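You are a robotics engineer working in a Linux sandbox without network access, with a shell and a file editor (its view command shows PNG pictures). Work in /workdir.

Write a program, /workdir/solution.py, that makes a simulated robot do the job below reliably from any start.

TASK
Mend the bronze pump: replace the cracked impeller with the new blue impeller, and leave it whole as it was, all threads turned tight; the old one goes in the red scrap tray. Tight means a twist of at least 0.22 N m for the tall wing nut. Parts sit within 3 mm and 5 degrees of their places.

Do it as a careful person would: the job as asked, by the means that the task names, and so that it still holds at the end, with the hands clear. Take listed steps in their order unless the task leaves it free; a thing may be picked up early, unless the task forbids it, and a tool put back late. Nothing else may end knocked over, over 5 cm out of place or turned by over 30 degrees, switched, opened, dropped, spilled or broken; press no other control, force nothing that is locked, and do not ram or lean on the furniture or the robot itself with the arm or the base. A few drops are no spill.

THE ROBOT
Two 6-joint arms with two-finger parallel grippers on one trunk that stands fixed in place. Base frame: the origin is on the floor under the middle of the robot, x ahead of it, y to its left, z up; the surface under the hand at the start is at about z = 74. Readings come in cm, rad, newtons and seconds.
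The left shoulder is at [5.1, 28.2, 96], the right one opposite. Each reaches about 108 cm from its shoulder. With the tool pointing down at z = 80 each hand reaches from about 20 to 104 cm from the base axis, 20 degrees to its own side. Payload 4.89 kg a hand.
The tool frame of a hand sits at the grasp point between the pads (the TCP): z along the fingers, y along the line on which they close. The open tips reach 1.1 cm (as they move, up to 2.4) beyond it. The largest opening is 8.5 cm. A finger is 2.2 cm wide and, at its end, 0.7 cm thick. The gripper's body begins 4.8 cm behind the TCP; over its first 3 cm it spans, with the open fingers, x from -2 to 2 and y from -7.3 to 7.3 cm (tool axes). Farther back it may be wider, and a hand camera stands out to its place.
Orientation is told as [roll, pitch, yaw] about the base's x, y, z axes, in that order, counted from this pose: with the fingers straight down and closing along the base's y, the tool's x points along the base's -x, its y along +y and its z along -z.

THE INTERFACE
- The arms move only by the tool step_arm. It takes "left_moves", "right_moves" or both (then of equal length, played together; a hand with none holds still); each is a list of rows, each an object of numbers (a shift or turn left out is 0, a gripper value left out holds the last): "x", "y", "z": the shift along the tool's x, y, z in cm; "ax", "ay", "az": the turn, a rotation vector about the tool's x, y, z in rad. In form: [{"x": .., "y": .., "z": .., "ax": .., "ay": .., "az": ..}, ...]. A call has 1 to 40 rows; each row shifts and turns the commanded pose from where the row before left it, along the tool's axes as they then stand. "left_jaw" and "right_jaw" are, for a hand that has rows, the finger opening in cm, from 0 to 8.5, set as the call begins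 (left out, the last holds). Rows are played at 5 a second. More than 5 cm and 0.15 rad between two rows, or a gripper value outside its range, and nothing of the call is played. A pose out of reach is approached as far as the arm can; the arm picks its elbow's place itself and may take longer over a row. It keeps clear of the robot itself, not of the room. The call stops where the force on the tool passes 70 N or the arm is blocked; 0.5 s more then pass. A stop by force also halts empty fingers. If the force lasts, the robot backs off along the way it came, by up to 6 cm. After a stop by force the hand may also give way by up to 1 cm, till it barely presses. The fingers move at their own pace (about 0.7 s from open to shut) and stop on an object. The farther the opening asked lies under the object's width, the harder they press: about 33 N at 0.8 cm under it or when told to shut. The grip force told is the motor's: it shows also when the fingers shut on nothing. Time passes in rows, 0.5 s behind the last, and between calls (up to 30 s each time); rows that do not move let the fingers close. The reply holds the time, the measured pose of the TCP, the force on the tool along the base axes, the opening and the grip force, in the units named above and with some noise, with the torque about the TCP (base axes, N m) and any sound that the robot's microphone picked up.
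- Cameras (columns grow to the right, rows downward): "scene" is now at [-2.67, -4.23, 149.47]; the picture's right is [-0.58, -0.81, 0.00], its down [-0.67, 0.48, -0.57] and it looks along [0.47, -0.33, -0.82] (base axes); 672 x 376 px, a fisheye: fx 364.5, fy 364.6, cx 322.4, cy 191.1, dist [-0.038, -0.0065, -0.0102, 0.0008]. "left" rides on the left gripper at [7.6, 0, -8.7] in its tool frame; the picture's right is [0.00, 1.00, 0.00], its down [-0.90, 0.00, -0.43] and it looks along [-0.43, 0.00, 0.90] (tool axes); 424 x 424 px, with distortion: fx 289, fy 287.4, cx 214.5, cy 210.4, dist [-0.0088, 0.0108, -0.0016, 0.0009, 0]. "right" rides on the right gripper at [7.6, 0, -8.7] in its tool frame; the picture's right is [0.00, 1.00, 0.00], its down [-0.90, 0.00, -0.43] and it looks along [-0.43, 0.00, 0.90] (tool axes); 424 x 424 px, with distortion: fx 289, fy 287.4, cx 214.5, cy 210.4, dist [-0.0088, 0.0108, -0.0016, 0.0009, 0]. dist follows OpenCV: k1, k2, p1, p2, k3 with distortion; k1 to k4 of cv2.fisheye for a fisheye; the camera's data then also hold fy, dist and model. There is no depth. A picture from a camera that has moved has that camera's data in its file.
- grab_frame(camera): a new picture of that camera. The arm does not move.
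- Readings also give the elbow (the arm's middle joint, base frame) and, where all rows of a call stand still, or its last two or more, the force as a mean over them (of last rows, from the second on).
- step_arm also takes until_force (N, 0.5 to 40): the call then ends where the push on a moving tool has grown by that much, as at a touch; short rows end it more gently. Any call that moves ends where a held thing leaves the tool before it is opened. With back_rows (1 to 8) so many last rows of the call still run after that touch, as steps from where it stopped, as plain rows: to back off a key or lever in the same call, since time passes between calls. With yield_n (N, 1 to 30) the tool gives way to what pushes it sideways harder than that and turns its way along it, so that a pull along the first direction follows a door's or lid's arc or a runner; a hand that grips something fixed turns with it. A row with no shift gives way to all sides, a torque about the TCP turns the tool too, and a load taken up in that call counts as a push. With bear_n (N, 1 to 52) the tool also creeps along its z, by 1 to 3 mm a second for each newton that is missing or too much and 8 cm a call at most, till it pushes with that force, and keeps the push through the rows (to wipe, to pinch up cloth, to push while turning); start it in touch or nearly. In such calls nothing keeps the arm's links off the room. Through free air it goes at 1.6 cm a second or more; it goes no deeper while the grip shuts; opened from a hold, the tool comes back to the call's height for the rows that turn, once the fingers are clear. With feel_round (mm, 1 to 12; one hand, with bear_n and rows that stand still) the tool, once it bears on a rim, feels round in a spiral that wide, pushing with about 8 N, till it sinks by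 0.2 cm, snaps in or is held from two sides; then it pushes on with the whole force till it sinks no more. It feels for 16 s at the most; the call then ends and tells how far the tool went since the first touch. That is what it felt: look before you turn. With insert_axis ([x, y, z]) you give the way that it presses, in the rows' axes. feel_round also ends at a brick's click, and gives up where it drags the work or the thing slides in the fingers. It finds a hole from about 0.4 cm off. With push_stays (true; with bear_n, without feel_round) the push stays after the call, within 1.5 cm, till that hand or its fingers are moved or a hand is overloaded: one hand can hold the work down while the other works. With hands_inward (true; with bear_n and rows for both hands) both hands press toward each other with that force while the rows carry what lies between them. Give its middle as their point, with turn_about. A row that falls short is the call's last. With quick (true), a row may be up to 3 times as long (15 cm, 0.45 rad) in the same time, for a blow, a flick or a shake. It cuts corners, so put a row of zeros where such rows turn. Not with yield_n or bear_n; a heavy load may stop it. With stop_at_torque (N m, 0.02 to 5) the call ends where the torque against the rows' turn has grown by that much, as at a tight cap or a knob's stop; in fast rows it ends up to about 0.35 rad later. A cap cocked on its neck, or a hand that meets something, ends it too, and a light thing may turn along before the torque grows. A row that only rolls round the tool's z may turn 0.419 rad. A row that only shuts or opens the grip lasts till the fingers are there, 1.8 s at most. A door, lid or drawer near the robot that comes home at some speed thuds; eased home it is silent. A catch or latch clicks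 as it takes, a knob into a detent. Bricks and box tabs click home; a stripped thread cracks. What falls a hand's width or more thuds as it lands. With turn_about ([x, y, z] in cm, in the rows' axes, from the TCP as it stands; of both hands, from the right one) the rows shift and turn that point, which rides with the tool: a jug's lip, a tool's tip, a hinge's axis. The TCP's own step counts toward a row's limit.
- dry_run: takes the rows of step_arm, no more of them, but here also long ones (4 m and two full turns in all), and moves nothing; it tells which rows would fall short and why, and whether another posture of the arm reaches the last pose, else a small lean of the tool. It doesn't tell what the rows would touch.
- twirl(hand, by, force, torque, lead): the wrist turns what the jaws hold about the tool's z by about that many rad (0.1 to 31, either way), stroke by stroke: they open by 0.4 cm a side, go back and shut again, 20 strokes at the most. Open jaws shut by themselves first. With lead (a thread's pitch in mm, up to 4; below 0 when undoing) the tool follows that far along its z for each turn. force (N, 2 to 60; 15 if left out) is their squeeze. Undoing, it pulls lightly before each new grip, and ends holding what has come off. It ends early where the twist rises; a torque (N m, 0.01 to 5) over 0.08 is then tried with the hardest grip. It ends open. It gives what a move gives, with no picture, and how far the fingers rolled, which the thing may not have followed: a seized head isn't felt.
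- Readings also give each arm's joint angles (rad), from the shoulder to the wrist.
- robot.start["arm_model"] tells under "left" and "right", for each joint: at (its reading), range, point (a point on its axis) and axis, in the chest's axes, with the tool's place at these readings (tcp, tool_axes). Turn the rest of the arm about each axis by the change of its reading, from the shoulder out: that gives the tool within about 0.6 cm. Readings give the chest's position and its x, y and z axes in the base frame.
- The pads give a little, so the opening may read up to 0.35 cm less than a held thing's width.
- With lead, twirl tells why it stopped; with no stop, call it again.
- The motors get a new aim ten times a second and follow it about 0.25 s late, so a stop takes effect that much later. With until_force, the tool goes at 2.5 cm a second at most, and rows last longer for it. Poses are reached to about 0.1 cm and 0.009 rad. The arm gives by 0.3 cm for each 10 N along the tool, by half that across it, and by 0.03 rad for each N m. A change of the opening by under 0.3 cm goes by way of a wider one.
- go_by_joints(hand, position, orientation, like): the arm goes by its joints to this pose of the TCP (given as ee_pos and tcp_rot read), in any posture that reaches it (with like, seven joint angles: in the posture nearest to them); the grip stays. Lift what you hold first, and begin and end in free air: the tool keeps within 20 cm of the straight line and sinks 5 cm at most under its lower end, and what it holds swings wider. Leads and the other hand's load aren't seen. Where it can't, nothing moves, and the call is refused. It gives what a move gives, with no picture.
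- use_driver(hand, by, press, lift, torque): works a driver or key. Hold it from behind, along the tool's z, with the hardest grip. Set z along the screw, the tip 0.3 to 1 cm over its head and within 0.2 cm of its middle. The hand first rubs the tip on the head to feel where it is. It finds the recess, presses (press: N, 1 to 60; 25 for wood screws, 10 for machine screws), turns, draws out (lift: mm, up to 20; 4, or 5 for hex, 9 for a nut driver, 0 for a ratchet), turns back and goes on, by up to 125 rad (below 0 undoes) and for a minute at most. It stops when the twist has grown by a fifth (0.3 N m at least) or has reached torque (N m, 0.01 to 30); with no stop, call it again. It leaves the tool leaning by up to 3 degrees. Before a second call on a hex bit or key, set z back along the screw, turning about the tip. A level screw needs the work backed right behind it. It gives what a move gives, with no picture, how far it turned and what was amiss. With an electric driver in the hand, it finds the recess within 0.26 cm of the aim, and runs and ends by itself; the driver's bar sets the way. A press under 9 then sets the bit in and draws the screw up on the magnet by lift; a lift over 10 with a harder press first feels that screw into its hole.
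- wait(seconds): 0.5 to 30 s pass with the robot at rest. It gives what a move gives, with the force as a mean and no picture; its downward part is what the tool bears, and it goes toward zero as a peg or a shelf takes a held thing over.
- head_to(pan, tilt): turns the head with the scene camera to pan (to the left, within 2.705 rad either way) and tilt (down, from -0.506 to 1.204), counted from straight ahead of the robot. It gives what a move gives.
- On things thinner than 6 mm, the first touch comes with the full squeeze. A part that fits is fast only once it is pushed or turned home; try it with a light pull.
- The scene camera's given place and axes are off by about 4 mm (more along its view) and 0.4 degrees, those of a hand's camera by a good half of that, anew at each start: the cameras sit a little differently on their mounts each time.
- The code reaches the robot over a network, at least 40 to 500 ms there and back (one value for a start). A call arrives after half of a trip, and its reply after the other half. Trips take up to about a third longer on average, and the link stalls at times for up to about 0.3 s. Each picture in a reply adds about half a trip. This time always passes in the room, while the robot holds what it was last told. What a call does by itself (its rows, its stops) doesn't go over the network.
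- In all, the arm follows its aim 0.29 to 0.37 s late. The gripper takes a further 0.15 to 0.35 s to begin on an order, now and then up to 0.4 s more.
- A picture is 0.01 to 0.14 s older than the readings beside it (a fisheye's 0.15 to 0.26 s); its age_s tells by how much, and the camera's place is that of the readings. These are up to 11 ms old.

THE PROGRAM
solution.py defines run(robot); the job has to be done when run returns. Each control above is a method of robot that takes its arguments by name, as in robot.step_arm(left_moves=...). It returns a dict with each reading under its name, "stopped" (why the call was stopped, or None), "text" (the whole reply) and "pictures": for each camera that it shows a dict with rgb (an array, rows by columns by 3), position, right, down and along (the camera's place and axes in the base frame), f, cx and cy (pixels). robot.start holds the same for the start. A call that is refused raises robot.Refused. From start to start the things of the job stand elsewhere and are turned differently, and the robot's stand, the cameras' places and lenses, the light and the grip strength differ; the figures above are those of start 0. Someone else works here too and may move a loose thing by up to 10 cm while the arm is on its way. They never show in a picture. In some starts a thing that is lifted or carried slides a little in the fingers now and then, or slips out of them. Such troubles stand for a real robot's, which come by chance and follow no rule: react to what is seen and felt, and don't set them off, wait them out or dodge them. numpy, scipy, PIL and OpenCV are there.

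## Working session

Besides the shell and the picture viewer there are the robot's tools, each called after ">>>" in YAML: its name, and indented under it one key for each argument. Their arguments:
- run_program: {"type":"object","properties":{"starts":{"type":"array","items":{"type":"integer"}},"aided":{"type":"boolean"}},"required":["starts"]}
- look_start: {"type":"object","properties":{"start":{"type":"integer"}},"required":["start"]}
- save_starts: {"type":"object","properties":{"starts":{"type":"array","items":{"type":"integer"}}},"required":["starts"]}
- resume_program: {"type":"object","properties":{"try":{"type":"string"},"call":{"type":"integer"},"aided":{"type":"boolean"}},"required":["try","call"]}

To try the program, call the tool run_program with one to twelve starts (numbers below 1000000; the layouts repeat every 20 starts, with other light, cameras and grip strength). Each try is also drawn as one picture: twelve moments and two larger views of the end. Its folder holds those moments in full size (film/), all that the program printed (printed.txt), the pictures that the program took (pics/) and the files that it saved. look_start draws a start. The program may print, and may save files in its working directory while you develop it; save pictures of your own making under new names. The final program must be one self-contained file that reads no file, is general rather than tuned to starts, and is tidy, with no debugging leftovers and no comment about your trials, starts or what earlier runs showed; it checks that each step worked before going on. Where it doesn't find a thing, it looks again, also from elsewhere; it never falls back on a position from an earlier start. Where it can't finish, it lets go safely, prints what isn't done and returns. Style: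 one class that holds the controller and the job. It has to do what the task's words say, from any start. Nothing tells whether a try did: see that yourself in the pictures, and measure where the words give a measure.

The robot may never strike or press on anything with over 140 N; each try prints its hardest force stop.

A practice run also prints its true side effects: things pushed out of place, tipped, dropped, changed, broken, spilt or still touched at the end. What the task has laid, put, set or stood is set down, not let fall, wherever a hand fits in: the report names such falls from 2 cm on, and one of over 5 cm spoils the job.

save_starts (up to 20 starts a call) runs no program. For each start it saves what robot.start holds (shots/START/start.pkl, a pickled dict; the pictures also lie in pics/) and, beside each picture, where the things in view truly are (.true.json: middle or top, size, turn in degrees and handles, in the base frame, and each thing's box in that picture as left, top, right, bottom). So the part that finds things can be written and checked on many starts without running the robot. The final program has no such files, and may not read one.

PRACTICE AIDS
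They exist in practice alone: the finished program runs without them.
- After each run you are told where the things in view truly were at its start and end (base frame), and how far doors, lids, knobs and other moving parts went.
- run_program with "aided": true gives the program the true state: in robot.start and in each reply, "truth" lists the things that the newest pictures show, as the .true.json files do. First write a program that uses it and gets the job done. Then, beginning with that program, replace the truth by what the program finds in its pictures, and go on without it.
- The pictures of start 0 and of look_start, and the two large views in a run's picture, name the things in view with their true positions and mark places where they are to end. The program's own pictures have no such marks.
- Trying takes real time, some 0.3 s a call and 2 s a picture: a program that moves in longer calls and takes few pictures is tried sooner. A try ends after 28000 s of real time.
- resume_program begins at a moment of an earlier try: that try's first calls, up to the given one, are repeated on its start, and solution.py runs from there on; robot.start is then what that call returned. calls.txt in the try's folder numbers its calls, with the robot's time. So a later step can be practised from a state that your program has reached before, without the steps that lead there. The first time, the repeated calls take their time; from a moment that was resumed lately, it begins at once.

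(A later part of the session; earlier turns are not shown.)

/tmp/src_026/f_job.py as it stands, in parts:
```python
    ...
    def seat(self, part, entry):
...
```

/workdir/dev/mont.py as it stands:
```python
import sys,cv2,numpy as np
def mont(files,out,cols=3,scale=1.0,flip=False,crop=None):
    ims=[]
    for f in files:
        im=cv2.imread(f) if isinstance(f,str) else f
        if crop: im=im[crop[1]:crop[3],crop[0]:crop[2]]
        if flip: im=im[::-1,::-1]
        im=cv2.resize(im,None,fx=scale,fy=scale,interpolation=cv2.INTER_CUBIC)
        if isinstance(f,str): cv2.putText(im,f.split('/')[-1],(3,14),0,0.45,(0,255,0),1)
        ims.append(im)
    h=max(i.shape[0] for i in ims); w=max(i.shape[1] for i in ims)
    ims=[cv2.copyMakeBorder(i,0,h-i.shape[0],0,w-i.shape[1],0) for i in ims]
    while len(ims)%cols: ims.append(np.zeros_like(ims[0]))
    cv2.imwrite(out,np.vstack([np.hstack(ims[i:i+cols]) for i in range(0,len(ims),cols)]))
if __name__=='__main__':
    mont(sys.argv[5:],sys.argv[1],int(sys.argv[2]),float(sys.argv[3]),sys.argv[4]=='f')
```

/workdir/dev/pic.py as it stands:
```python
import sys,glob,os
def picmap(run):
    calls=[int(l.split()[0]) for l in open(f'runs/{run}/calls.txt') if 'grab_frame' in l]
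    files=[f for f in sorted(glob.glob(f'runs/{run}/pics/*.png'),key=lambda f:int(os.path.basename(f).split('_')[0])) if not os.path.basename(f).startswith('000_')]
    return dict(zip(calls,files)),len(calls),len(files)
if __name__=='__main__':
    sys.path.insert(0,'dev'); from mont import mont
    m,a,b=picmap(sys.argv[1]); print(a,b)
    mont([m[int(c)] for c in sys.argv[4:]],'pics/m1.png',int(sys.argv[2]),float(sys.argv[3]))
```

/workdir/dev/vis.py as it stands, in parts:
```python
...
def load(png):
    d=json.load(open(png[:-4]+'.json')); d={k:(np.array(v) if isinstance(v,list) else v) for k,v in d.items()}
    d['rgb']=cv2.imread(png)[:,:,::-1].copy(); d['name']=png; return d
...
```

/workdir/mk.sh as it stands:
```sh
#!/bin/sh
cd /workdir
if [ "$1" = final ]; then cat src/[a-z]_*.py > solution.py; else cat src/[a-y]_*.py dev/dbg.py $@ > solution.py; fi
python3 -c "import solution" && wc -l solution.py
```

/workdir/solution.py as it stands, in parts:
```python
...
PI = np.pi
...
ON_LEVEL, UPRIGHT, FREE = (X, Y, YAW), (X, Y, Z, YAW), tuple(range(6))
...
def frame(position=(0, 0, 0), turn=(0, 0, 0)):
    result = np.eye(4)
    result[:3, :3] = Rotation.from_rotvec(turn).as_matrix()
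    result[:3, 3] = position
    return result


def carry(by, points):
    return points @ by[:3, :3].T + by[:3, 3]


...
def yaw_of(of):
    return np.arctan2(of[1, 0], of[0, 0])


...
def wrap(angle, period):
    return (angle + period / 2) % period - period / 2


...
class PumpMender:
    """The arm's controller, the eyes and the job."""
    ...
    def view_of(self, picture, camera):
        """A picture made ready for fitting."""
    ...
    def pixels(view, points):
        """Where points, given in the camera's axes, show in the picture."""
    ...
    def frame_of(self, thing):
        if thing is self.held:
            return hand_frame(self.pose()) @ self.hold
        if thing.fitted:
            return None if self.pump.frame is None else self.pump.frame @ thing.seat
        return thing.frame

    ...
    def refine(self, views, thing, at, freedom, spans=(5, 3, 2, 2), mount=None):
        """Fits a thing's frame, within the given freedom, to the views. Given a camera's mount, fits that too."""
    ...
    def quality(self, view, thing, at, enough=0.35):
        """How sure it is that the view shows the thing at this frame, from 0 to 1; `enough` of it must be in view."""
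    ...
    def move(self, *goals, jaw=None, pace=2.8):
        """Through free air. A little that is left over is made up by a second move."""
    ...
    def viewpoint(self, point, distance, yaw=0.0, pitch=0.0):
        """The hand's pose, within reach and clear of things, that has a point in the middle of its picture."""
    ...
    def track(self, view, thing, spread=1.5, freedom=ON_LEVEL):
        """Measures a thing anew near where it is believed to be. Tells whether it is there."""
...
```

View /workdir/pics/m1.png

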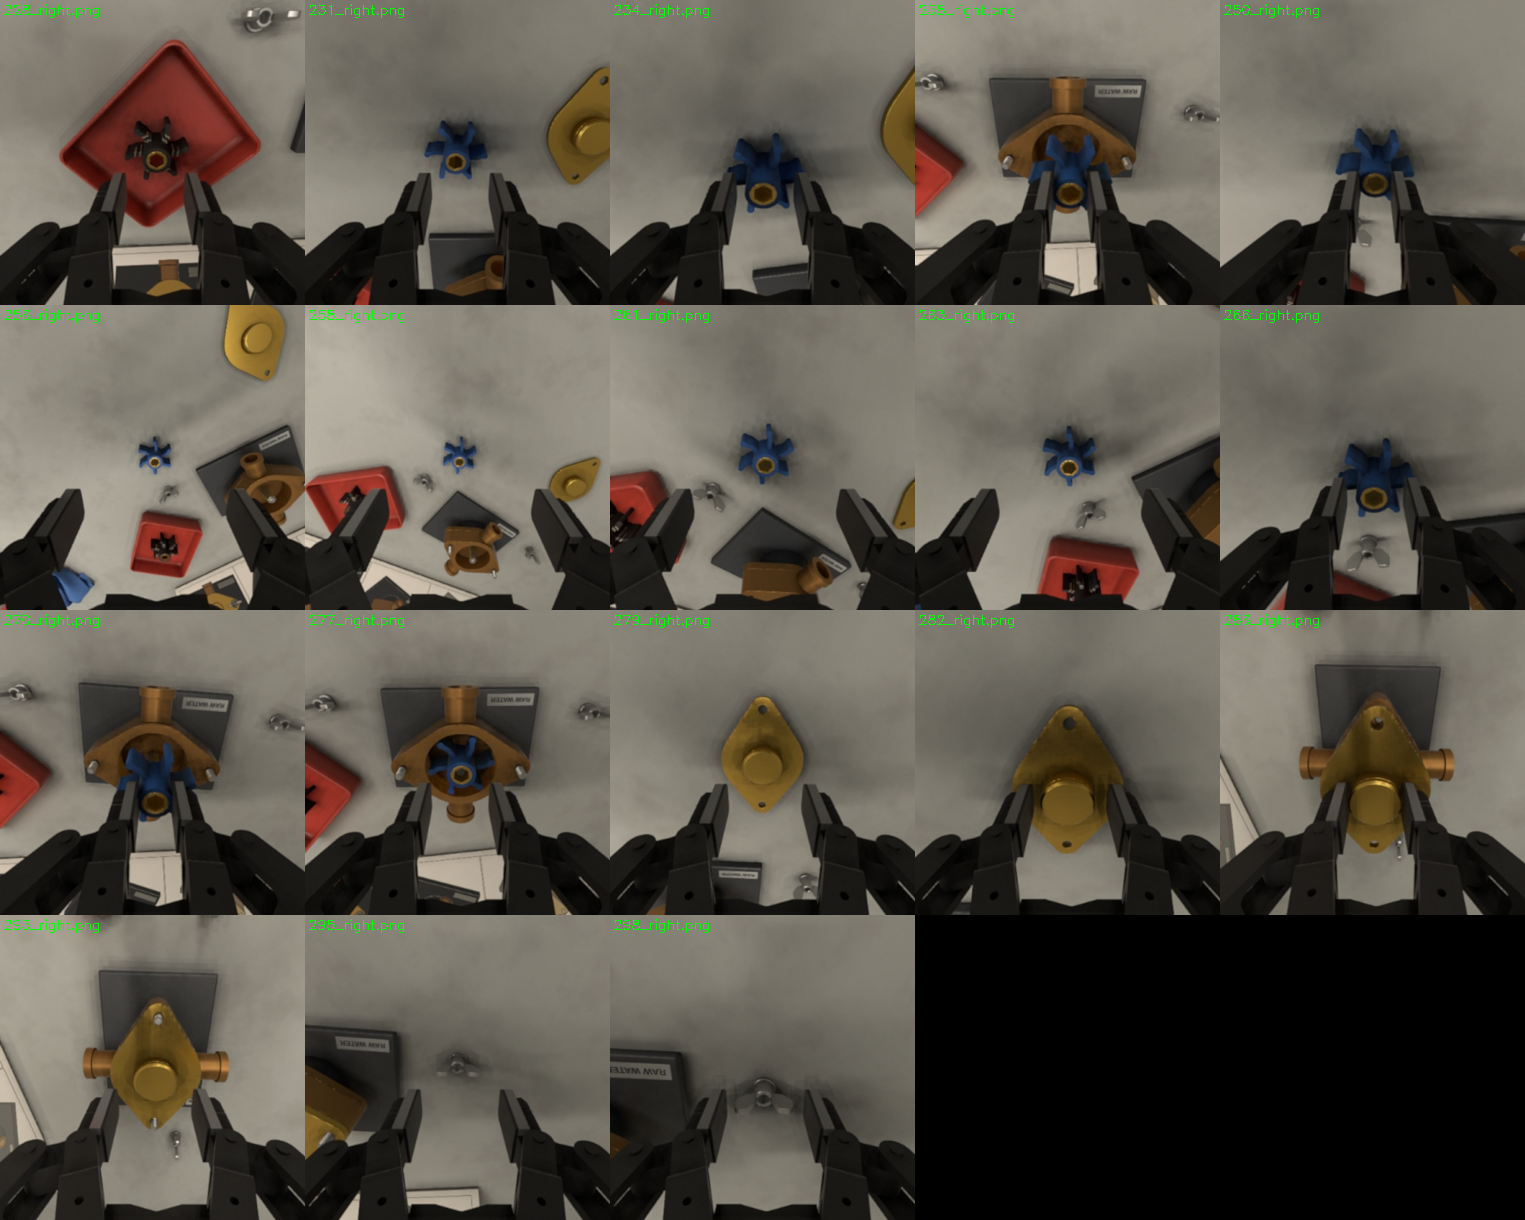

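```bash
cd /workdir && cmp solution.py /tmp/solution_031.py && for s in 212 213 214 215 216 217 218 219 220 221 222 223; do echo $s $(tail -1 runs/031_start$s/calls.txt); done; cat > dev/probe.py <<'EOF'


def run(robot):
    d = PumpMender(robot)
    d.base = lambda h: np.array([6.0, 42.0 if h == 'left' else -42.0, 96.0])
    seen = {}
    def note(r):
        for t in r.get('truth', []):
            if 'centre' in t and any(k in t['name'] for k in ('impeller', 'pump', 'cover', 'nut')):
                seen[t['name'] + (str(round(t['centre'][1] / 3)) if 'nut' in t['name'] else '')] = t
    for pan, tilt in ((0, 0.9), (0.3, 0.8), (-0.3, 1.0)):
        d.state = robot.head_to(pan=pan, tilt=tilt); note(robot.grab_frame(camera='scene'))
    if 'blue impeller' not in seen:
        d.hand = 'left' if d.state['left_ee_pos'][2] < d.state['right_ee_pos'][2] else 'right'
        c = np.array(seen['brass cover']['centre'])
        for dist, yaw, pitch in ((30, 0, 0), (28, 0, -0.5), (28, 0, -0.9), (28, 0.6, -0.7), (28, -0.6, -0.7)):
            try:
                d.move(d.viewpoint(c, dist, yaw, pitch)); note(robot.grab_frame(camera=d.hand))
            except RuntimeError as e: print(e)
            if 'blue impeller' in seen: break
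    for t in seen.values(): print(t['name'], t['centre'], t['yaw'], t['tilt'])
EOF
cat src/[a-y]_*.py dev/probe.py > solution.py
```

```text
212 438 1194.3 s step_arm
213 314 864.0 s step_arm
214 298 803.2 s step_arm
215 362 954.5 s step_arm
216 307 774.9 s step_arm
217 314 887.7 s step_arm
218 355 946.8 s step_arm
219 462 1215.1 s step_arm
220 322 898.0 s step_arm
221 293 754.0 s step_arm
222 330 893.1 s step_arm
223 315 894.0 s step_arm
```

>>> resume_program:
  try: "031_start212"
  call: 438
  aided: true

```text
start 212: the program ran to its end; ended at 1200 s after 6 calls; force stops 0; side effects: none; picture: runs/032_start212/film.png
truly, at the start (base frame, cm): blue impeller middle [44.9, 4.9, 75.8], turned 139.0 degrees; brass cover middle [61.7, 9.0, 81.5], turned -90.0 degrees; tall wing nut middle [61.7, 13.6, 82.5], turned -90.0 degrees; tall wing nut middle [61.7, 4.4, 82.5], turned -90.0 degrees; red scrap tray top [66.2, -11.0, 74.4], turned 43.0 degrees; red scrap tray middle [66.2, -11.0, 75.6], turned 43.0 degrees; blue towel middle [62.7, -37.8, 75.5], its own corners [[64.5, -31.0, 74.2], [67.7, -38.8, 74.1], [61.1, -46.6, 74.1], [50.4, -40.2, 74.1]], 27% lying open; bronze pump body middle [61.7, 9.0, 78.0], turned -90.0 degrees; leaflet middle [88.4, 4.4, 87.3], turned -86.0 degrees
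truly, at the end (base frame, cm): brass cover middle [61.8, 9.0, 81.5], turned -95.0 degrees; tall wing nut middle [62.1, 13.6, 82.5], turned -29.0 degrees; tall wing nut middle [61.4, 4.4, 82.5], turned -29.0 degrees; cracked impeller middle [66.5, -11.2, 76.2], turned -90.0 degrees; red scrap tray top [66.2, -11.0, 74.4], turned 43.0 degrees
blue impeller [61.8, 9.0, 80.0] 146.0 0
brass cover [61.8, 9.0, 81.5] -95.0 0
tall wing nut [61.4, 4.4, 82.5] -29.0 0
cracked impeller [66.5, -11.2, 76.2] -90.0 0
tall wing nut [62.1, 13.6, 82.5] -29.0 0
```

```bash
cd /workdir && tail -5 solution.py && ls runs | tail -3
```

```text
            try:
                d.move(d.viewpoint(c, dist, yaw, pitch)); note(robot.grab_frame(camera=d.hand))
            except RuntimeError as e: print(e)
            if 'blue impeller' in seen: break
    for t in seen.values(): print(t['name'], t['centre'], t['yaw'], t['tilt'])
031_start222
031_start223
032_start212
```

>>> resume_program:
  try: "031_start213"
  call: 314
  aided: true

```text
start 213: the program ran to its end; ended at 870 s after 6 calls; force stops 0; side effects: none; picture: runs/033_start213/film.png
truly, at the start (base frame, cm): blue impeller middle [55.2, -12.8, 75.8], turned 80.0 degrees; brass cover middle [66.7, -1.0, 81.5], turned -90.0 degrees; tall wing nut middle [66.7, 3.6, 82.5], turned -90.0 degrees; tall wing nut middle [66.7, -5.6, 82.5], turned -90.0 degrees; red scrap tray top [67.7, -28.5, 74.4], turned -90.0 degrees; red scrap tray middle [67.7, -28.5, 75.6], turned -90.0 degrees; blue towel middle [67.7, -47.8, 75.5], its own corners [[69.5, -41.0, 74.2], [72.7, -48.8, 74.1], [66.1, -56.6, 74.1], [55.4, -50.2, 74.1]], 27% lying open; bronze pump body middle [66.7, -1.0, 78.0], turned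 -90.0 degrees; leaflet middle [88.6, -1.7, 87.3], turned -84.0 degrees
truly, at the end (base frame, cm): brass cover middle [66.6, -1.0, 81.5], turned -90.0 degrees; tall wing nut middle [66.6, 3.7, 82.5], turned -44.0 degrees; tall wing nut middle [66.7, -5.5, 82.5], turned -32.0 degrees; cracked impeller middle [68.0, -28.5, 76.2], turned -91.0 degrees; red scrap tray top [67.7, -28.5, 74.4], turned -90.0 degrees
blue impeller [66.7, -0.9, 80.0] 91.0 0
brass cover [66.6, -1.0, 81.5] -90.0 0
tall wing nut [66.6, 3.7, 82.5] -44.0 0
tall wing nut [66.7, -5.5, 82.5] -32.0 0
cracked impeller [68.0, -28.5, 76.2] -91.0 0
```

>>> resume_program:
  try: "031_start214"
  call: 298
  aided: true

```text
start 214: the program ran to its end; ended at 809 s after 6 calls; force stops 0; side effects: none; picture: runs/034_start214/film.png
truly, at the start (base frame, cm): blue impeller middle [50.5, 16.0, 75.8], turned 24.0 degrees; brass cover middle [61.7, 19.0, 81.5], turned -90.0 degrees; tall wing nut middle [61.7, 14.4, 82.5], turned -90.0 degrees; red scrap tray top [62.7, -8.5, 74.4], turned -90.0 degrees; red scrap tray middle [62.7, -8.5, 75.6], turned -90.0 degrees; blue towel middle [62.7, -27.8, 75.5], its own corners [[64.5, -21.0, 74.2], [67.7, -28.8, 74.1], [61.1, -36.6, 74.1], [50.4, -30.2, 74.1]], 27% lying open; bronze pump body middle [61.7, 19.0, 78.0], turned -90.0 degrees
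truly, at the end (base frame, cm): blue impeller middle [61.7, 19.0, 80.0], turned 30.0 degrees; brass cover middle [61.6, 19.1, 81.5], turned -90.0 degrees; tall wing nut middle [61.6, 23.7, 82.5], turned -31.0 degrees; tall wing nut middle [61.6, 14.5, 82.5], turned -31.0 degrees; cracked impeller middle [62.7, -8.6, 76.2], turned -90.0 degrees; red scrap tray top [62.7, -8.5, 74.4], turned -90.0 degrees
blue impeller [61.7, 19.0, 80.0] 30.0 0
brass cover [61.6, 19.1, 81.5] -90.0 0
tall wing nut [61.6, 14.5, 82.5] -31.0 0
cracked impeller [62.7, -8.6, 76.2] -90.0 0
tall wing nut [61.6, 23.7, 82.5] -31.0 0
```

>>> resume_program:
  try: "031_start217"
  call: 314
  aided: true

```text
start 217: the program ran to its end; ended at 893 s after 6 calls; force stops 0; side effects: none; picture: runs/035_start217/film.png
truly, at the start (base frame, cm): blue impeller middle [62.3, 9.6, 75.8], turned 56.0 degrees; brass cover middle [76.7, 14.0, 81.5], turned -90.0 degrees; tall wing nut middle [76.7, 18.6, 82.5], turned -90.0 degrees; tall wing nut middle [76.7, 9.4, 82.5], turned -90.0 degrees; red scrap tray top [75.6, -10.0, 74.4], turned -89.0 degrees; bronze pump body middle [76.7, 14.0, 78.0], turned -90.0 degrees; red scrap tray middle [75.6, -10.0, 75.6], turned -89.0 degrees; blue towel middle [77.7, -32.8, 75.5], its own corners [[79.5, -26.0, 74.2], [82.7, -33.8, 74.1], [76.1, -41.6, 74.1], [65.4, -35.2, 74.1]], 27% lying open
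truly, at the end (base frame, cm): blue impeller middle [76.8, 14.0, 80.0], turned 31.0 degrees; brass cover middle [76.7, 14.0, 81.5], turned -90.0 degrees; tall wing nut middle [76.7, 18.6, 82.5], turned -29.0 degrees; tall wing nut middle [76.7, 9.4, 82.5], turned -27.0 degrees; cracked impeller middle [75.7, -9.9, 76.2], turned -90.0 degrees; red scrap tray top [75.6, -10.0, 74.4], turned -89.0 degrees
blue impeller [76.8, 14.0, 80.0] 31.0 0
brass cover [76.7, 14.0, 81.5] -90.0 0
tall wing nut [76.7, 18.6, 82.5] -29.0 0
tall wing nut [76.7, 9.4, 82.5] -27.0 0
cracked impeller [75.7, -9.9, 76.2] -90.0 0
```

>>> resume_program:
  try: "031_start219"
  call: 462
  aided: true

```text
start 219: the program ran to its end; ended at 1220 s after 6 calls; force stops 0; side effects: none; picture: runs/036_start219/film.png
truly, at the start (base frame, cm): blue impeller middle [53.3, -4.3, 75.8], turned -53.0 degrees; brass cover middle [66.7, 9.0, 81.5], turned -90.0 degrees; tall wing nut middle [66.7, 13.6, 82.5], turned -90.0 degrees; tall wing nut middle [66.7, 4.4, 82.5], turned -90.0 degrees; red scrap tray top [67.7, -18.5, 74.4], turned -90.0 degrees; red scrap tray middle [67.7, -18.5, 75.6], turned -90.0 degrees; bronze pump body middle [66.7, 9.0, 78.0], turned -90.0 degrees; blue towel middle [67.7, -37.8, 75.5], its own corners [[69.5, -31.0, 74.2], [72.7, -38.8, 74.1], [66.1, -46.6, 74.1], [55.4, -40.2, 74.1]], 27% lying open; leaflet middle [91.7, 11.4, 87.3], turned -80.0 degrees
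truly, at the end (base frame, cm): brass cover middle [66.6, 9.0, 81.5], turned -90.0 degrees; tall wing nut middle [66.6, 13.7, 82.5], turned -44.0 degrees; tall wing nut middle [66.6, 4.5, 82.5], turned -30.0 degrees; cracked impeller middle [67.9, -18.6, 76.2], turned -89.0 degrees; red scrap tray top [67.7, -18.6, 74.4], turned -90.0 degrees
blue impeller [66.6, 9.1, 80.0] -88.0 0
brass cover [66.6, 9.0, 81.5] -90.0 0
tall wing nut [66.6, 13.7, 82.5] -44.0 0
tall wing nut [66.6, 4.5, 82.5] -30.0 0
cracked impeller [67.9, -18.6, 76.2] -89.0 0
```

>>> resume_program:
  try: "031_start220"
  call: 322
  aided: true

```text
start 220: the program ran to its end; ended at 904 s after 6 calls; force stops 0; side effects: none; picture: runs/037_start220/film.png
truly, at the start (base frame, cm): blue impeller middle [57.2, -11.4, 75.8], turned 144.0 degrees; brass cover middle [61.7, 4.0, 81.5], turned -90.0 degrees; tall wing nut middle [61.7, 8.6, 82.5], turned -90.0 degrees; tall wing nut middle [61.7, -0.6, 82.5], turned -90.0 degrees; red scrap tray top [62.7, -23.5, 74.4], turned -90.0 degrees; red scrap tray middle [62.7, -23.5, 75.6], turned -90.0 degrees; blue towel middle [62.7, -42.8, 75.5], its own corners [[64.5, -36.0, 74.2], [67.7, -43.8, 74.1], [61.1, -51.6, 74.1], [50.4, -45.2, 74.1]], 27% lying open; leaflet middle [83.6, 9.0, 87.3], turned -92.0 degrees; bronze pump body middle [61.7, 4.0, 78.0], turned -90.0 degrees
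truly, at the end (base frame, cm): brass cover middle [61.7, 4.0, 81.5], turned -90.0 degrees; tall wing nut middle [61.7, 8.5, 82.5], turned -26.0 degrees; tall wing nut middle [61.7, -0.7, 82.5], turned 150.0 degrees; cracked impeller middle [62.6, -23.5, 76.2], turned -90.0 degrees; red scrap tray top [62.7, -23.5, 74.4], turned -90.0 degrees
blue impeller [61.8, 4.0, 80.0] 150.0 0
brass cover [61.7, 4.0, 81.5] -90.0 0
tall wing nut [61.7, 8.5, 82.5] -26.0 0
tall wing nut [61.7, -0.7, 82.5] 150.0 0
cracked impeller [62.6, -23.5, 76.2] -90.0 0
```

>>> resume_program:
  try: "031_start221"
  call: 293
  aided: true

```text
start 221: the program ran to its end; ended at 759 s after 6 calls; force stops 0; side effects: none; picture: runs/038_start221/film.png
truly, at the start (base frame, cm): blue impeller middle [50.9, -7.5, 75.8], turned -139.0 degrees; brass cover middle [61.7, 14.0, 81.5], turned -90.0 degrees; tall wing nut middle [61.7, 18.6, 82.5], turned -90.0 degrees; tall wing nut middle [61.7, 9.4, 82.5], turned -90.0 degrees; red scrap tray top [62.7, -13.5, 74.4], turned -90.0 degrees; red scrap tray middle [62.7, -13.5, 75.6], turned -90.0 degrees; blue towel middle [62.7, -32.8, 75.5], its own corners [[64.5, -26.0, 74.2], [67.7, -33.8, 74.1], [61.1, -41.6, 74.1], [50.4, -35.2, 74.1]], 27% lying open; bronze pump body middle [61.7, 14.0, 78.0], turned -90.0 degrees; leaflet middle [91.7, 2.6, 87.3], turned -91.0 degrees
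truly, at the end (base frame, cm): brass cover middle [61.8, 14.0, 81.5], turned -90.0 degrees; tall wing nut middle [61.8, 18.5, 82.5], turned -27.0 degrees; tall wing nut middle [61.8, 9.3, 82.5], turned -30.0 degrees; cracked impeller middle [62.7, -13.4, 76.2], turned -90.0 degrees; red scrap tray top [62.7, -13.5, 74.4], turned -90.0 degrees
blue impeller [61.8, 13.9, 80.0] -150.0 0
brass cover [61.8, 14.0, 81.5] -90.0 0
tall wing nut [61.8, 18.5, 82.5] -27.0 0
cracked impeller [62.7, -13.4, 76.2] -90.0 0
tall wing nut [61.8, 9.3, 82.5] -30.0 0
```

>>> resume_program:
  try: "031_start222"
  call: 330
  aided: true

```text
start 222: the program ran to its end; ended at 899 s after 6 calls; force stops 0; side effects: none; picture: runs/039_start222/film.png
truly, at the start (base frame, cm): blue impeller middle [77.5, 11.1, 75.8], turned 87.0 degrees; brass cover middle [66.7, 14.0, 81.5], turned -90.0 degrees; tall wing nut middle [66.7, 18.6, 82.5], turned -90.0 degrees; tall wing nut middle [66.7, 9.4, 82.5], turned -90.0 degrees; red scrap tray top [67.7, -13.5, 74.4], turned -90.0 degrees; blue towel middle [67.7, -32.8, 75.5], its own corners [[69.5, -26.0, 74.2], [72.7, -33.8, 74.1], [66.1, -41.6, 74.1], [55.4, -35.2, 74.1]], 27% lying open; red scrap tray middle [67.7, -13.5, 75.6], turned -90.0 degrees; bronze pump body middle [66.7, 14.0, 78.0], turned -90.0 degrees; red wiper middle [74.0, -55.8, 75.5], its own corners [[68.2, -46.5, 74.1], [68.8, -55.7, 74.1], [80.8, -60.0, 74.1], [75.8, -49.1, 74.3]], 27% lying open
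truly, at the end (base frame, cm): blue impeller middle [66.8, 14.0, 80.0], turned 90.0 degrees; brass cover middle [66.7, 14.0, 81.5], turned -90.0 degrees; tall wing nut middle [66.7, 18.6, 82.5], turned -30.0 degrees; tall wing nut middle [66.7, 9.4, 82.5], turned -31.0 degrees; cracked impeller middle [67.8, -13.5, 76.2], turned -90.0 degrees; red scrap tray top [67.7, -13.5, 74.4], turned -90.0 degrees
blue impeller [66.8, 14.0, 80.0] 90.0 0
brass cover [66.7, 14.0, 81.5] -90.0 0
tall wing nut [66.7, 18.6, 82.5] -30.0 0
tall wing nut [66.7, 9.4, 82.5] -31.0 0
cracked impeller [67.8, -13.5, 76.2] -90.0 0
```

```bash
cd /workdir && ./mk.sh final && cmp solution.py runs/031_start212/solution.py && echo "identical to the tried build"
```

```text
1490 solution.py
identical to the tried build
```

>>> run_program:
  starts: [224,225,226,227,228,229,230,231]

```text
start 224: the program ran to its end; ended at 897 s after 317 calls; force stops 0; side effects: none; picture: runs/040_start224/film.png
truly, at the start (base frame, cm): blue impeller middle [46.7, -1.8, 75.8], turned 120.0 degrees; brass cover middle [66.7, 9.0, 81.5], turned -90.0 degrees; tall wing nut middle [66.7, 13.6, 82.5], turned -90.0 degrees; tall wing nut middle [66.7, 4.4, 82.5], turned -90.0 degrees; red scrap tray top [67.7, -18.5, 74.4], turned -90.0 degrees; red scrap tray middle [67.7, -18.5, 75.6], turned -90.0 degrees; blue towel middle [67.7, -37.8, 75.5], its own corners [[69.5, -31.0, 74.2], [72.7, -38.8, 74.1], [66.1, -46.6, 74.1], [55.4, -40.2, 74.1]], 27% lying open; bronze pump body middle [66.7, 9.0, 78.0], turned -90.0 degrees; leaflet middle [89.1, 21.8, 87.3], turned -89.0 degrees
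truly, at the end (base frame, cm): blue impeller middle [66.6, 9.0, 80.0], turned 150.0 degrees; brass cover middle [66.6, 9.0, 81.5], turned -90.0 degrees; tall wing nut middle [66.6, 13.5, 82.5], turned -30.0 degrees; tall wing nut middle [66.6, 4.3, 82.5], turned -28.0 degrees; cracked impeller middle [67.9, -18.5, 76.2], turned -90.0 degrees; red scrap tray top [67.7, -18.5, 74.4], turned -90.0 degrees
The first wing nut holds a twist of 0.40 N m.
The second wing nut holds a twist of 0.41 N m.
The pump is mended.

start 225: the program ran to its end; ended at 789 s after 296 calls; force stops 0; side effects: none; picture: runs/040_start225/film.png
truly, at the start (base frame, cm): blue impeller middle [64.8, -1.7, 75.8], turned -176.0 degrees; brass cover middle [56.7, 14.0, 81.5], turned -90.0 degrees; tall wing nut middle [56.7, 18.6, 82.5], turned -90.0 degrees; tall wing nut middle [56.7, 9.4, 82.5], turned -90.0 degrees; red scrap tray top [57.7, -13.5, 74.4], turned -90.0 degrees; leaflet middle [85.2, 26.0, 87.3], turned -84.0 degrees; red scrap tray middle [57.7, -13.5, 75.6], turned -90.0 degrees; bronze pump body middle [56.7, 14.0, 78.0], turned -90.0 degrees; blue towel middle [57.7, -32.8, 75.5], its own corners [[59.5, -26.0, 74.2], [62.8, -33.8, 74.1], [56.1, -41.6, 74.1], [45.4, -35.2, 74.1]], 27% lying open
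truly, at the end (base frame, cm): brass cover middle [56.7, 14.0, 81.5], turned -90.0 degrees; tall wing nut middle [56.8, 18.5, 82.5], turned -29.0 degrees; tall wing nut middle [56.7, 9.3, 82.5], turned -29.0 degrees; cracked impeller middle [57.7, -13.4, 76.2], turned -91.0 degrees; red scrap tray top [57.7, -13.5, 74.4], turned -90.0 degrees
The first wing nut holds a twist of 0.38 N m.
The second wing nut holds a twist of 0.37 N m.
The pump is mended.

start 226: the program ran to its end; ended at 853 s after 298 calls; force stops 0; side effects: none; picture: runs/040_start226/film.png
truly, at the start (base frame, cm): blue impeller middle [77.8, -16.1, 75.8], turned 22.0 degrees; brass cover middle [71.7, -1.0, 81.5], turned -90.0 degrees; tall wing nut middle [71.7, 3.6, 82.5], turned -90.0 degrees; tall wing nut middle [71.7, -5.6, 82.5], turned -90.0 degrees; red scrap tray top [72.7, -28.5, 74.4], turned -90.0 degrees; red scrap tray middle [72.7, -28.5, 75.6], turned -90.0 degrees; bronze pump body middle [71.7, -1.0, 78.0], turned -90.0 degrees; blue towel middle [72.7, -47.8, 75.5], its own corners [[74.5, -41.0, 74.2], [77.8, -48.8, 74.1], [71.1, -56.6, 74.1], [60.5, -50.2, 74.1]], 27% lying open
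truly, at the end (base frame, cm): blue impeller middle [71.7, -1.1, 80.0], turned 30.0 degrees; brass cover middle [71.7, -1.1, 81.5], turned -90.0 degrees; tall wing nut middle [71.7, 3.6, 82.5], turned -29.0 degrees; tall wing nut middle [71.7, -5.6, 82.5], turned -29.0 degrees; cracked impeller middle [72.6, -28.5, 76.2], turned -90.0 degrees; red scrap tray top [72.7, -28.5, 74.4], turned -90.0 degrees
The first wing nut holds a twist of 0.37 N m.
The second wing nut holds a twist of 0.39 N m.
The pump is mended.

start 227: the program ran to its end; ended at 771 s after 301 calls; force stops 0; side effects: none; picture: runs/040_start227/film.png
truly, at the start (base frame, cm): blue impeller middle [55.0, -4.4, 75.8], turned 84.0 degrees; brass cover middle [66.7, 4.0, 81.5], turned -90.0 degrees; tall wing nut middle [66.7, 8.6, 82.5], turned -90.0 degrees; tall wing nut middle [66.7, -0.6, 82.5], turned -90.0 degrees; red scrap tray top [67.7, -23.5, 74.4], turned -90.0 degrees; red scrap tray middle [67.7, -23.5, 75.6], turned -90.0 degrees; blue towel middle [67.7, -42.8, 75.5], its own corners [[69.5, -36.0, 74.2], [72.7, -43.8, 74.1], [66.1, -51.6, 74.1], [55.4, -45.2, 74.1]], 27% lying open; bronze pump body middle [66.7, 4.0, 78.0], turned -90.0 degrees; leaflet middle [85.8, 12.5, 87.3], turned -91.0 degrees
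truly, at the end (base frame, cm): blue impeller middle [66.7, 4.1, 80.0], turned 90.0 degrees; brass cover middle [66.8, 4.0, 81.5], turned -90.0 degrees; tall wing nut middle [66.8, 8.6, 82.5], turned -44.0 degrees; tall wing nut middle [66.8, -0.6, 82.5], turned -31.0 degrees; cracked impeller middle [67.7, -23.4, 76.2], turned -90.0 degrees; red scrap tray top [67.7, -23.5, 74.4], turned -90.0 degrees
The first wing nut holds a twist of 0.38 N m.
The second wing nut holds a twist of 0.38 N m.
The pump is mended.

start 228: the program ran to its end; ended at 775 s after 296 calls; force stops 0; side effects: none; picture: runs/040_start228/film.png
truly, at the start (base frame, cm): blue impeller middle [55.6, 0.3, 75.8], turned -67.0 degrees; brass cover middle [66.7, 9.0, 81.5], turned -90.0 degrees; tall wing nut middle [66.7, 13.6, 82.5], turned -90.0 degrees; tall wing nut middle [66.7, 4.4, 82.5], turned -90.0 degrees; red scrap tray top [67.7, -18.5, 74.4], turned -90.0 degrees; red scrap tray middle [67.7, -18.5, 75.6], turned -90.0 degrees; blue towel middle [67.7, -37.8, 75.5], its own corners [[69.5, -31.0, 74.2], [72.7, -38.8, 74.1], [66.1, -46.6, 74.1], [55.4, -40.2, 74.1]], 27% lying open; bronze pump body middle [66.7, 9.0, 78.0], turned -90.0 degrees
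truly, at the end (base frame, cm): blue impeller middle [66.6, 9.1, 80.0], turned -90.0 degrees; brass cover middle [66.6, 9.0, 81.5], turned -90.0 degrees; tall wing nut middle [66.6, 13.6, 82.5], turned -43.0 degrees; tall wing nut middle [66.6, 4.4, 82.5], turned -29.0 degrees; cracked impeller middle [67.6, -18.5, 76.2], turned -90.0 degrees; red scrap tray top [67.7, -18.5, 74.4], turned -90.0 degrees
The first wing nut holds a twist of 0.39 N m.
The second wing nut holds a twist of 0.42 N m.
The pump is mended.

start 229: the program ran to its end; ended at 922 s after 351 calls; force stops 0; side effects: none; picture: runs/040_start229/film.png
truly, at the start (base frame, cm): blue impeller middle [51.0, -6.6, 75.8], turned 136.0 degrees; brass cover middle [71.7, 4.0, 81.5], turned -90.0 degrees; tall wing nut middle [71.7, 8.6, 82.5], turned -90.0 degrees; tall wing nut middle [71.7, -0.6, 82.5], turned -90.0 degrees; red scrap tray top [76.0, -14.6, 74.4], turned 34.0 degrees; red scrap tray middle [76.0, -14.6, 75.6], turned 34.0 degrees; bronze pump body middle [71.7, 4.0, 78.0], turned -90.0 degrees; blue towel middle [72.7, -42.8, 75.5], its own corners [[74.5, -36.0, 74.2], [77.7, -43.8, 74.1], [71.1, -51.6, 74.1], [60.4, -45.2, 74.1]], 27% lying open
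truly, at the end (base frame, cm): blue impeller middle [71.5, 4.0, 80.0], turned -150.0 degrees; brass cover middle [71.5, 4.1, 81.5], turned -91.0 degrees; tall wing nut middle [71.5, 8.6, 82.5], turned -25.0 degrees; tall wing nut middle [71.5, -0.6, 82.5], turned -29.0 degrees; cracked impeller middle [76.1, -14.6, 76.2], turned -90.0 degrees; red scrap tray top [76.0, -14.6, 74.4], turned 34.0 degrees
While trying to take off the first wing nut: the first wing nut slipped out of the fingers
While trying to fit the new impeller: the new impeller slipped out of the fingers
The first wing nut holds a twist of 0.39 N m.
The second wing nut holds a twist of 0.39 N m.
The pump is mended.

start 230: the program ran to its end; ended at 861 s after 305 calls; force stops 0; side effects: none; picture: runs/040_start230/film.png
truly, at the start (base frame, cm): blue impeller middle [66.5, -1.2, 75.8], turned -44.0 degrees; brass cover middle [66.7, 14.0, 81.5], turned -90.0 degrees; tall wing nut middle [66.7, 18.6, 82.5], turned -90.0 degrees; tall wing nut middle [66.7, 9.4, 82.5], turned -90.0 degrees; red scrap tray top [67.7, -13.5, 74.4], turned -90.0 degrees; bronze pump body middle [66.7, 14.0, 78.0], turned -90.0 degrees; red scrap tray middle [67.7, -13.5, 75.6], turned -90.0 degrees; blue towel middle [67.7, -32.8, 75.5], its own corners [[69.5, -26.0, 74.2], [72.7, -33.8, 74.1], [66.1, -41.6, 74.1], [55.4, -35.2, 74.1]], 27% lying open; leaflet middle [95.5, 24.2, 87.3], turned -91.0 degrees
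truly, at the end (base frame, cm): brass cover middle [66.7, 14.0, 81.5], turned -90.0 degrees; tall wing nut middle [66.7, 18.6, 82.5], turned -29.0 degrees; tall wing nut middle [66.7, 9.4, 82.5], turned -30.0 degrees; cracked impeller middle [67.8, -13.5, 76.2], turned -90.0 degrees; red scrap tray top [67.7, -13.5, 74.4], turned -90.0 degrees
While trying to fit the new impeller: the new impeller is no longer between the fingers
The first wing nut holds a twist of 0.43 N m.
The second wing nut holds a twist of 0.39 N m.
The pump is mended.

start 231: the program ran to its end; ended at 886 s after 301 calls; force stops 0; side effects: none; picture: runs/040_start231/film.png
truly, at the start (base frame, cm): blue impeller middle [70.6, 5.4, 75.8], turned -66.0 degrees; brass cover middle [66.7, 19.0, 81.5], turned -90.0 degrees; tall wing nut middle [66.7, 23.6, 82.5], turned -90.0 degrees; tall wing nut middle [66.7, 14.4, 82.5], turned -90.0 degrees; red scrap tray top [55.8, -1.2, 74.4], turned -110.0 degrees; red scrap tray middle [55.8, -1.2, 75.6], turned -110.0 degrees; bronze pump body middle [66.7, 19.0, 78.0], turned -90.0 degrees; blue towel middle [67.7, -27.8, 75.5], its own corners [[69.5, -21.0, 74.2], [72.7, -28.8, 74.1], [66.1, -36.6, 74.1], [55.4, -30.2, 74.1]], 27% lying open; leaflet middle [90.4, 12.3, 87.3], turned -98.0 degrees
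truly, at the end (base frame, cm): brass cover middle [66.8, 19.0, 81.5], turned -90.0 degrees; tall wing nut middle [66.8, 23.6, 82.5], turned -29.0 degrees; tall wing nut middle [66.8, 14.4, 82.5], turned -31.0 degrees; cracked impeller middle [55.9, -1.1, 76.2], turned -90.0 degrees; red scrap tray top [55.8, -1.2, 74.4], turned -110.0 degrees
The first wing nut holds a twist of 0.37 N m.
The second wing nut holds a twist of 0.43 N m.
The pump is mended.
```

```bash
cd /workdir && cat > dev/seated.py <<'EOF'
import sys,json,pickle,types,numpy as np,cv2
sys.path[:0]=['/workdir','/workdir/dev']
from solution import *
from pic import picmap
from mont import mont
st=pickle.load(open('shots/0/start.pkl','rb'))
out=[]
for run,xy in [('040_start225',(56.7,14)),('040_start230',(66.7,14)),('040_start231',(66.8,19)),('031_start219',(66.6,9)),('031_start213',(66.6,-1)),('040_start226',(71.7,-1.1))]:
    d=PumpMender(types.SimpleNamespace(start=st,Refused=KeyError))
    for p in d.parts: p.fitted=False
    d.new.fitted=True
    for f in list(picmap(run)[0].values())[::-1]:
        if 'scene' in f: continue
        pic=json.load(open(f[:-3]+'json')); pic['rgb']=cv2.imread(f)[...,::-1]
        if 'position' not in pic: continue
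        v=d.view_of(pic,'scene')
        if norm(v.frame[:2,3]-xy)>14: continue
        u=d.pixels(v,carry(inv(v.frame),np.array([[*xy,80.5]])))[0].astype(int)
        if not (40<u[0]<384 and 40<u[1]<384) or v.colours['blue'][u[1]-35:u[1]+35,u[0]-35:u[0]+35].mean()<0.2: continue
        d.pump.frame=frame((*xy,74),(0,0,-PI/2)); d.track(v,d.pump,0.8); d.pump.frame=d.refine([v],d.pump,d.pump.frame,UPRIGHT)
        ok=d.track(v,d.new,0.5)
        print(run,f.split('/')[-1],ok,'q',round(d.quality(v,d.new,d.frame_of(d.new)),2),'off mm',(10*d.new.seat[:2,3]).round(1),'deg',np.degrees(wrap(yaw_of(d.new.seat),PI/3)).round(1))
        out.append(f); break
mont(out[:3],'pics/m1.png',3,1.0)
EOF
python3 dev/seated.py; cmp solution.py runs/040_start231/solution.py && echo same
```

```text
040_start225 195_right.png True q 0.77 off mm [-0.5  0.3] deg -0.9
040_start230 206_left.png True q 0.77 off mm [-0.1  0.5] deg -1.0
040_start231 198_left.png True q 0.77 off mm [0.1 0.3] deg -1.5
031_start219 363_right.png True q 0.76 off mm [-0.2  0.2] deg 0.8
031_start213 214_right.png True q 0.79 off mm [-0.1  0.4] deg -0.5
040_start226 196_right.png True q 0.79 off mm [ 0.5 -0.1] deg -1.2
same
```

View /workdir/pics/m1.png

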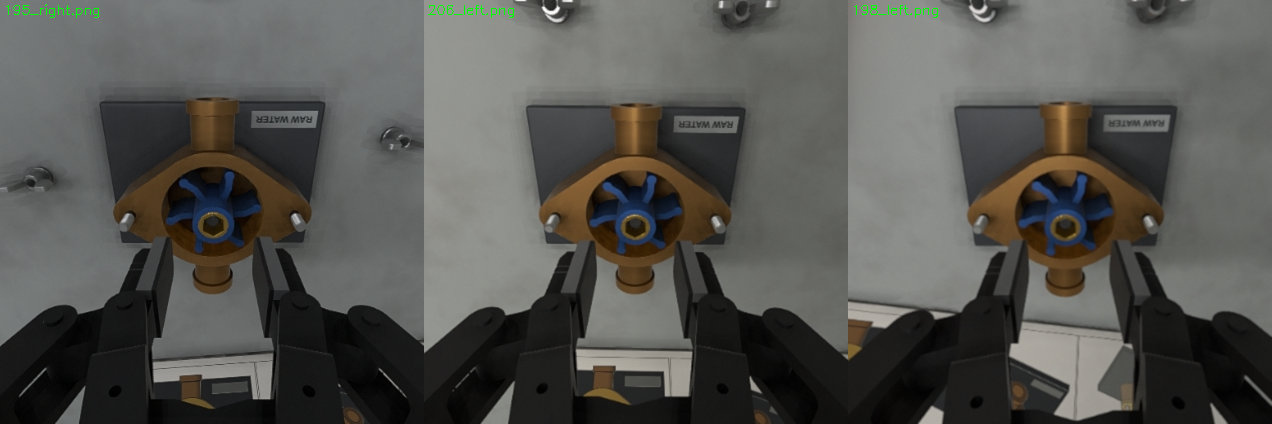

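View /workdir/runs/040_start231/film.png

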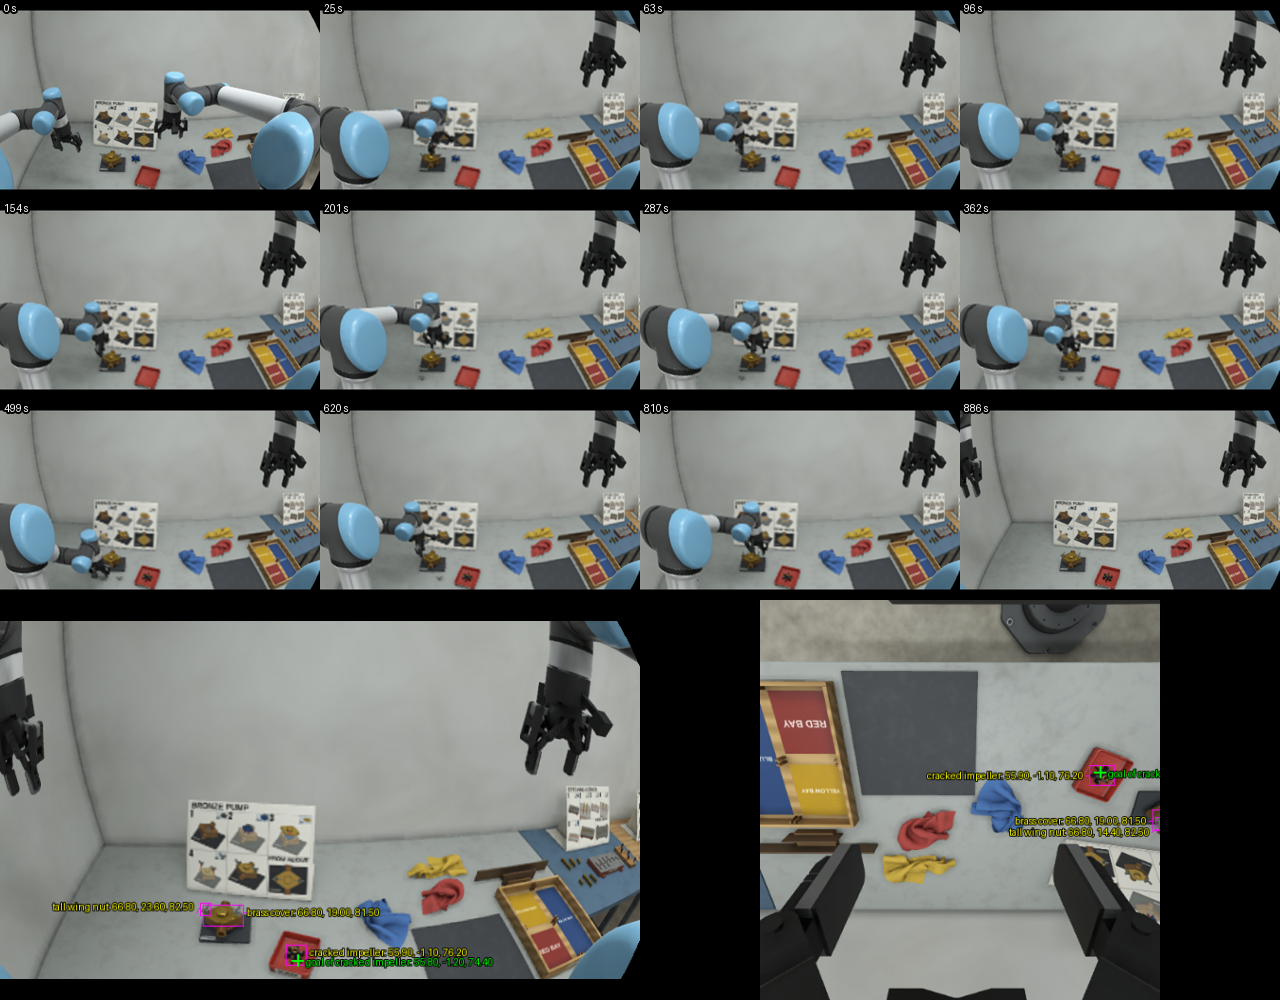

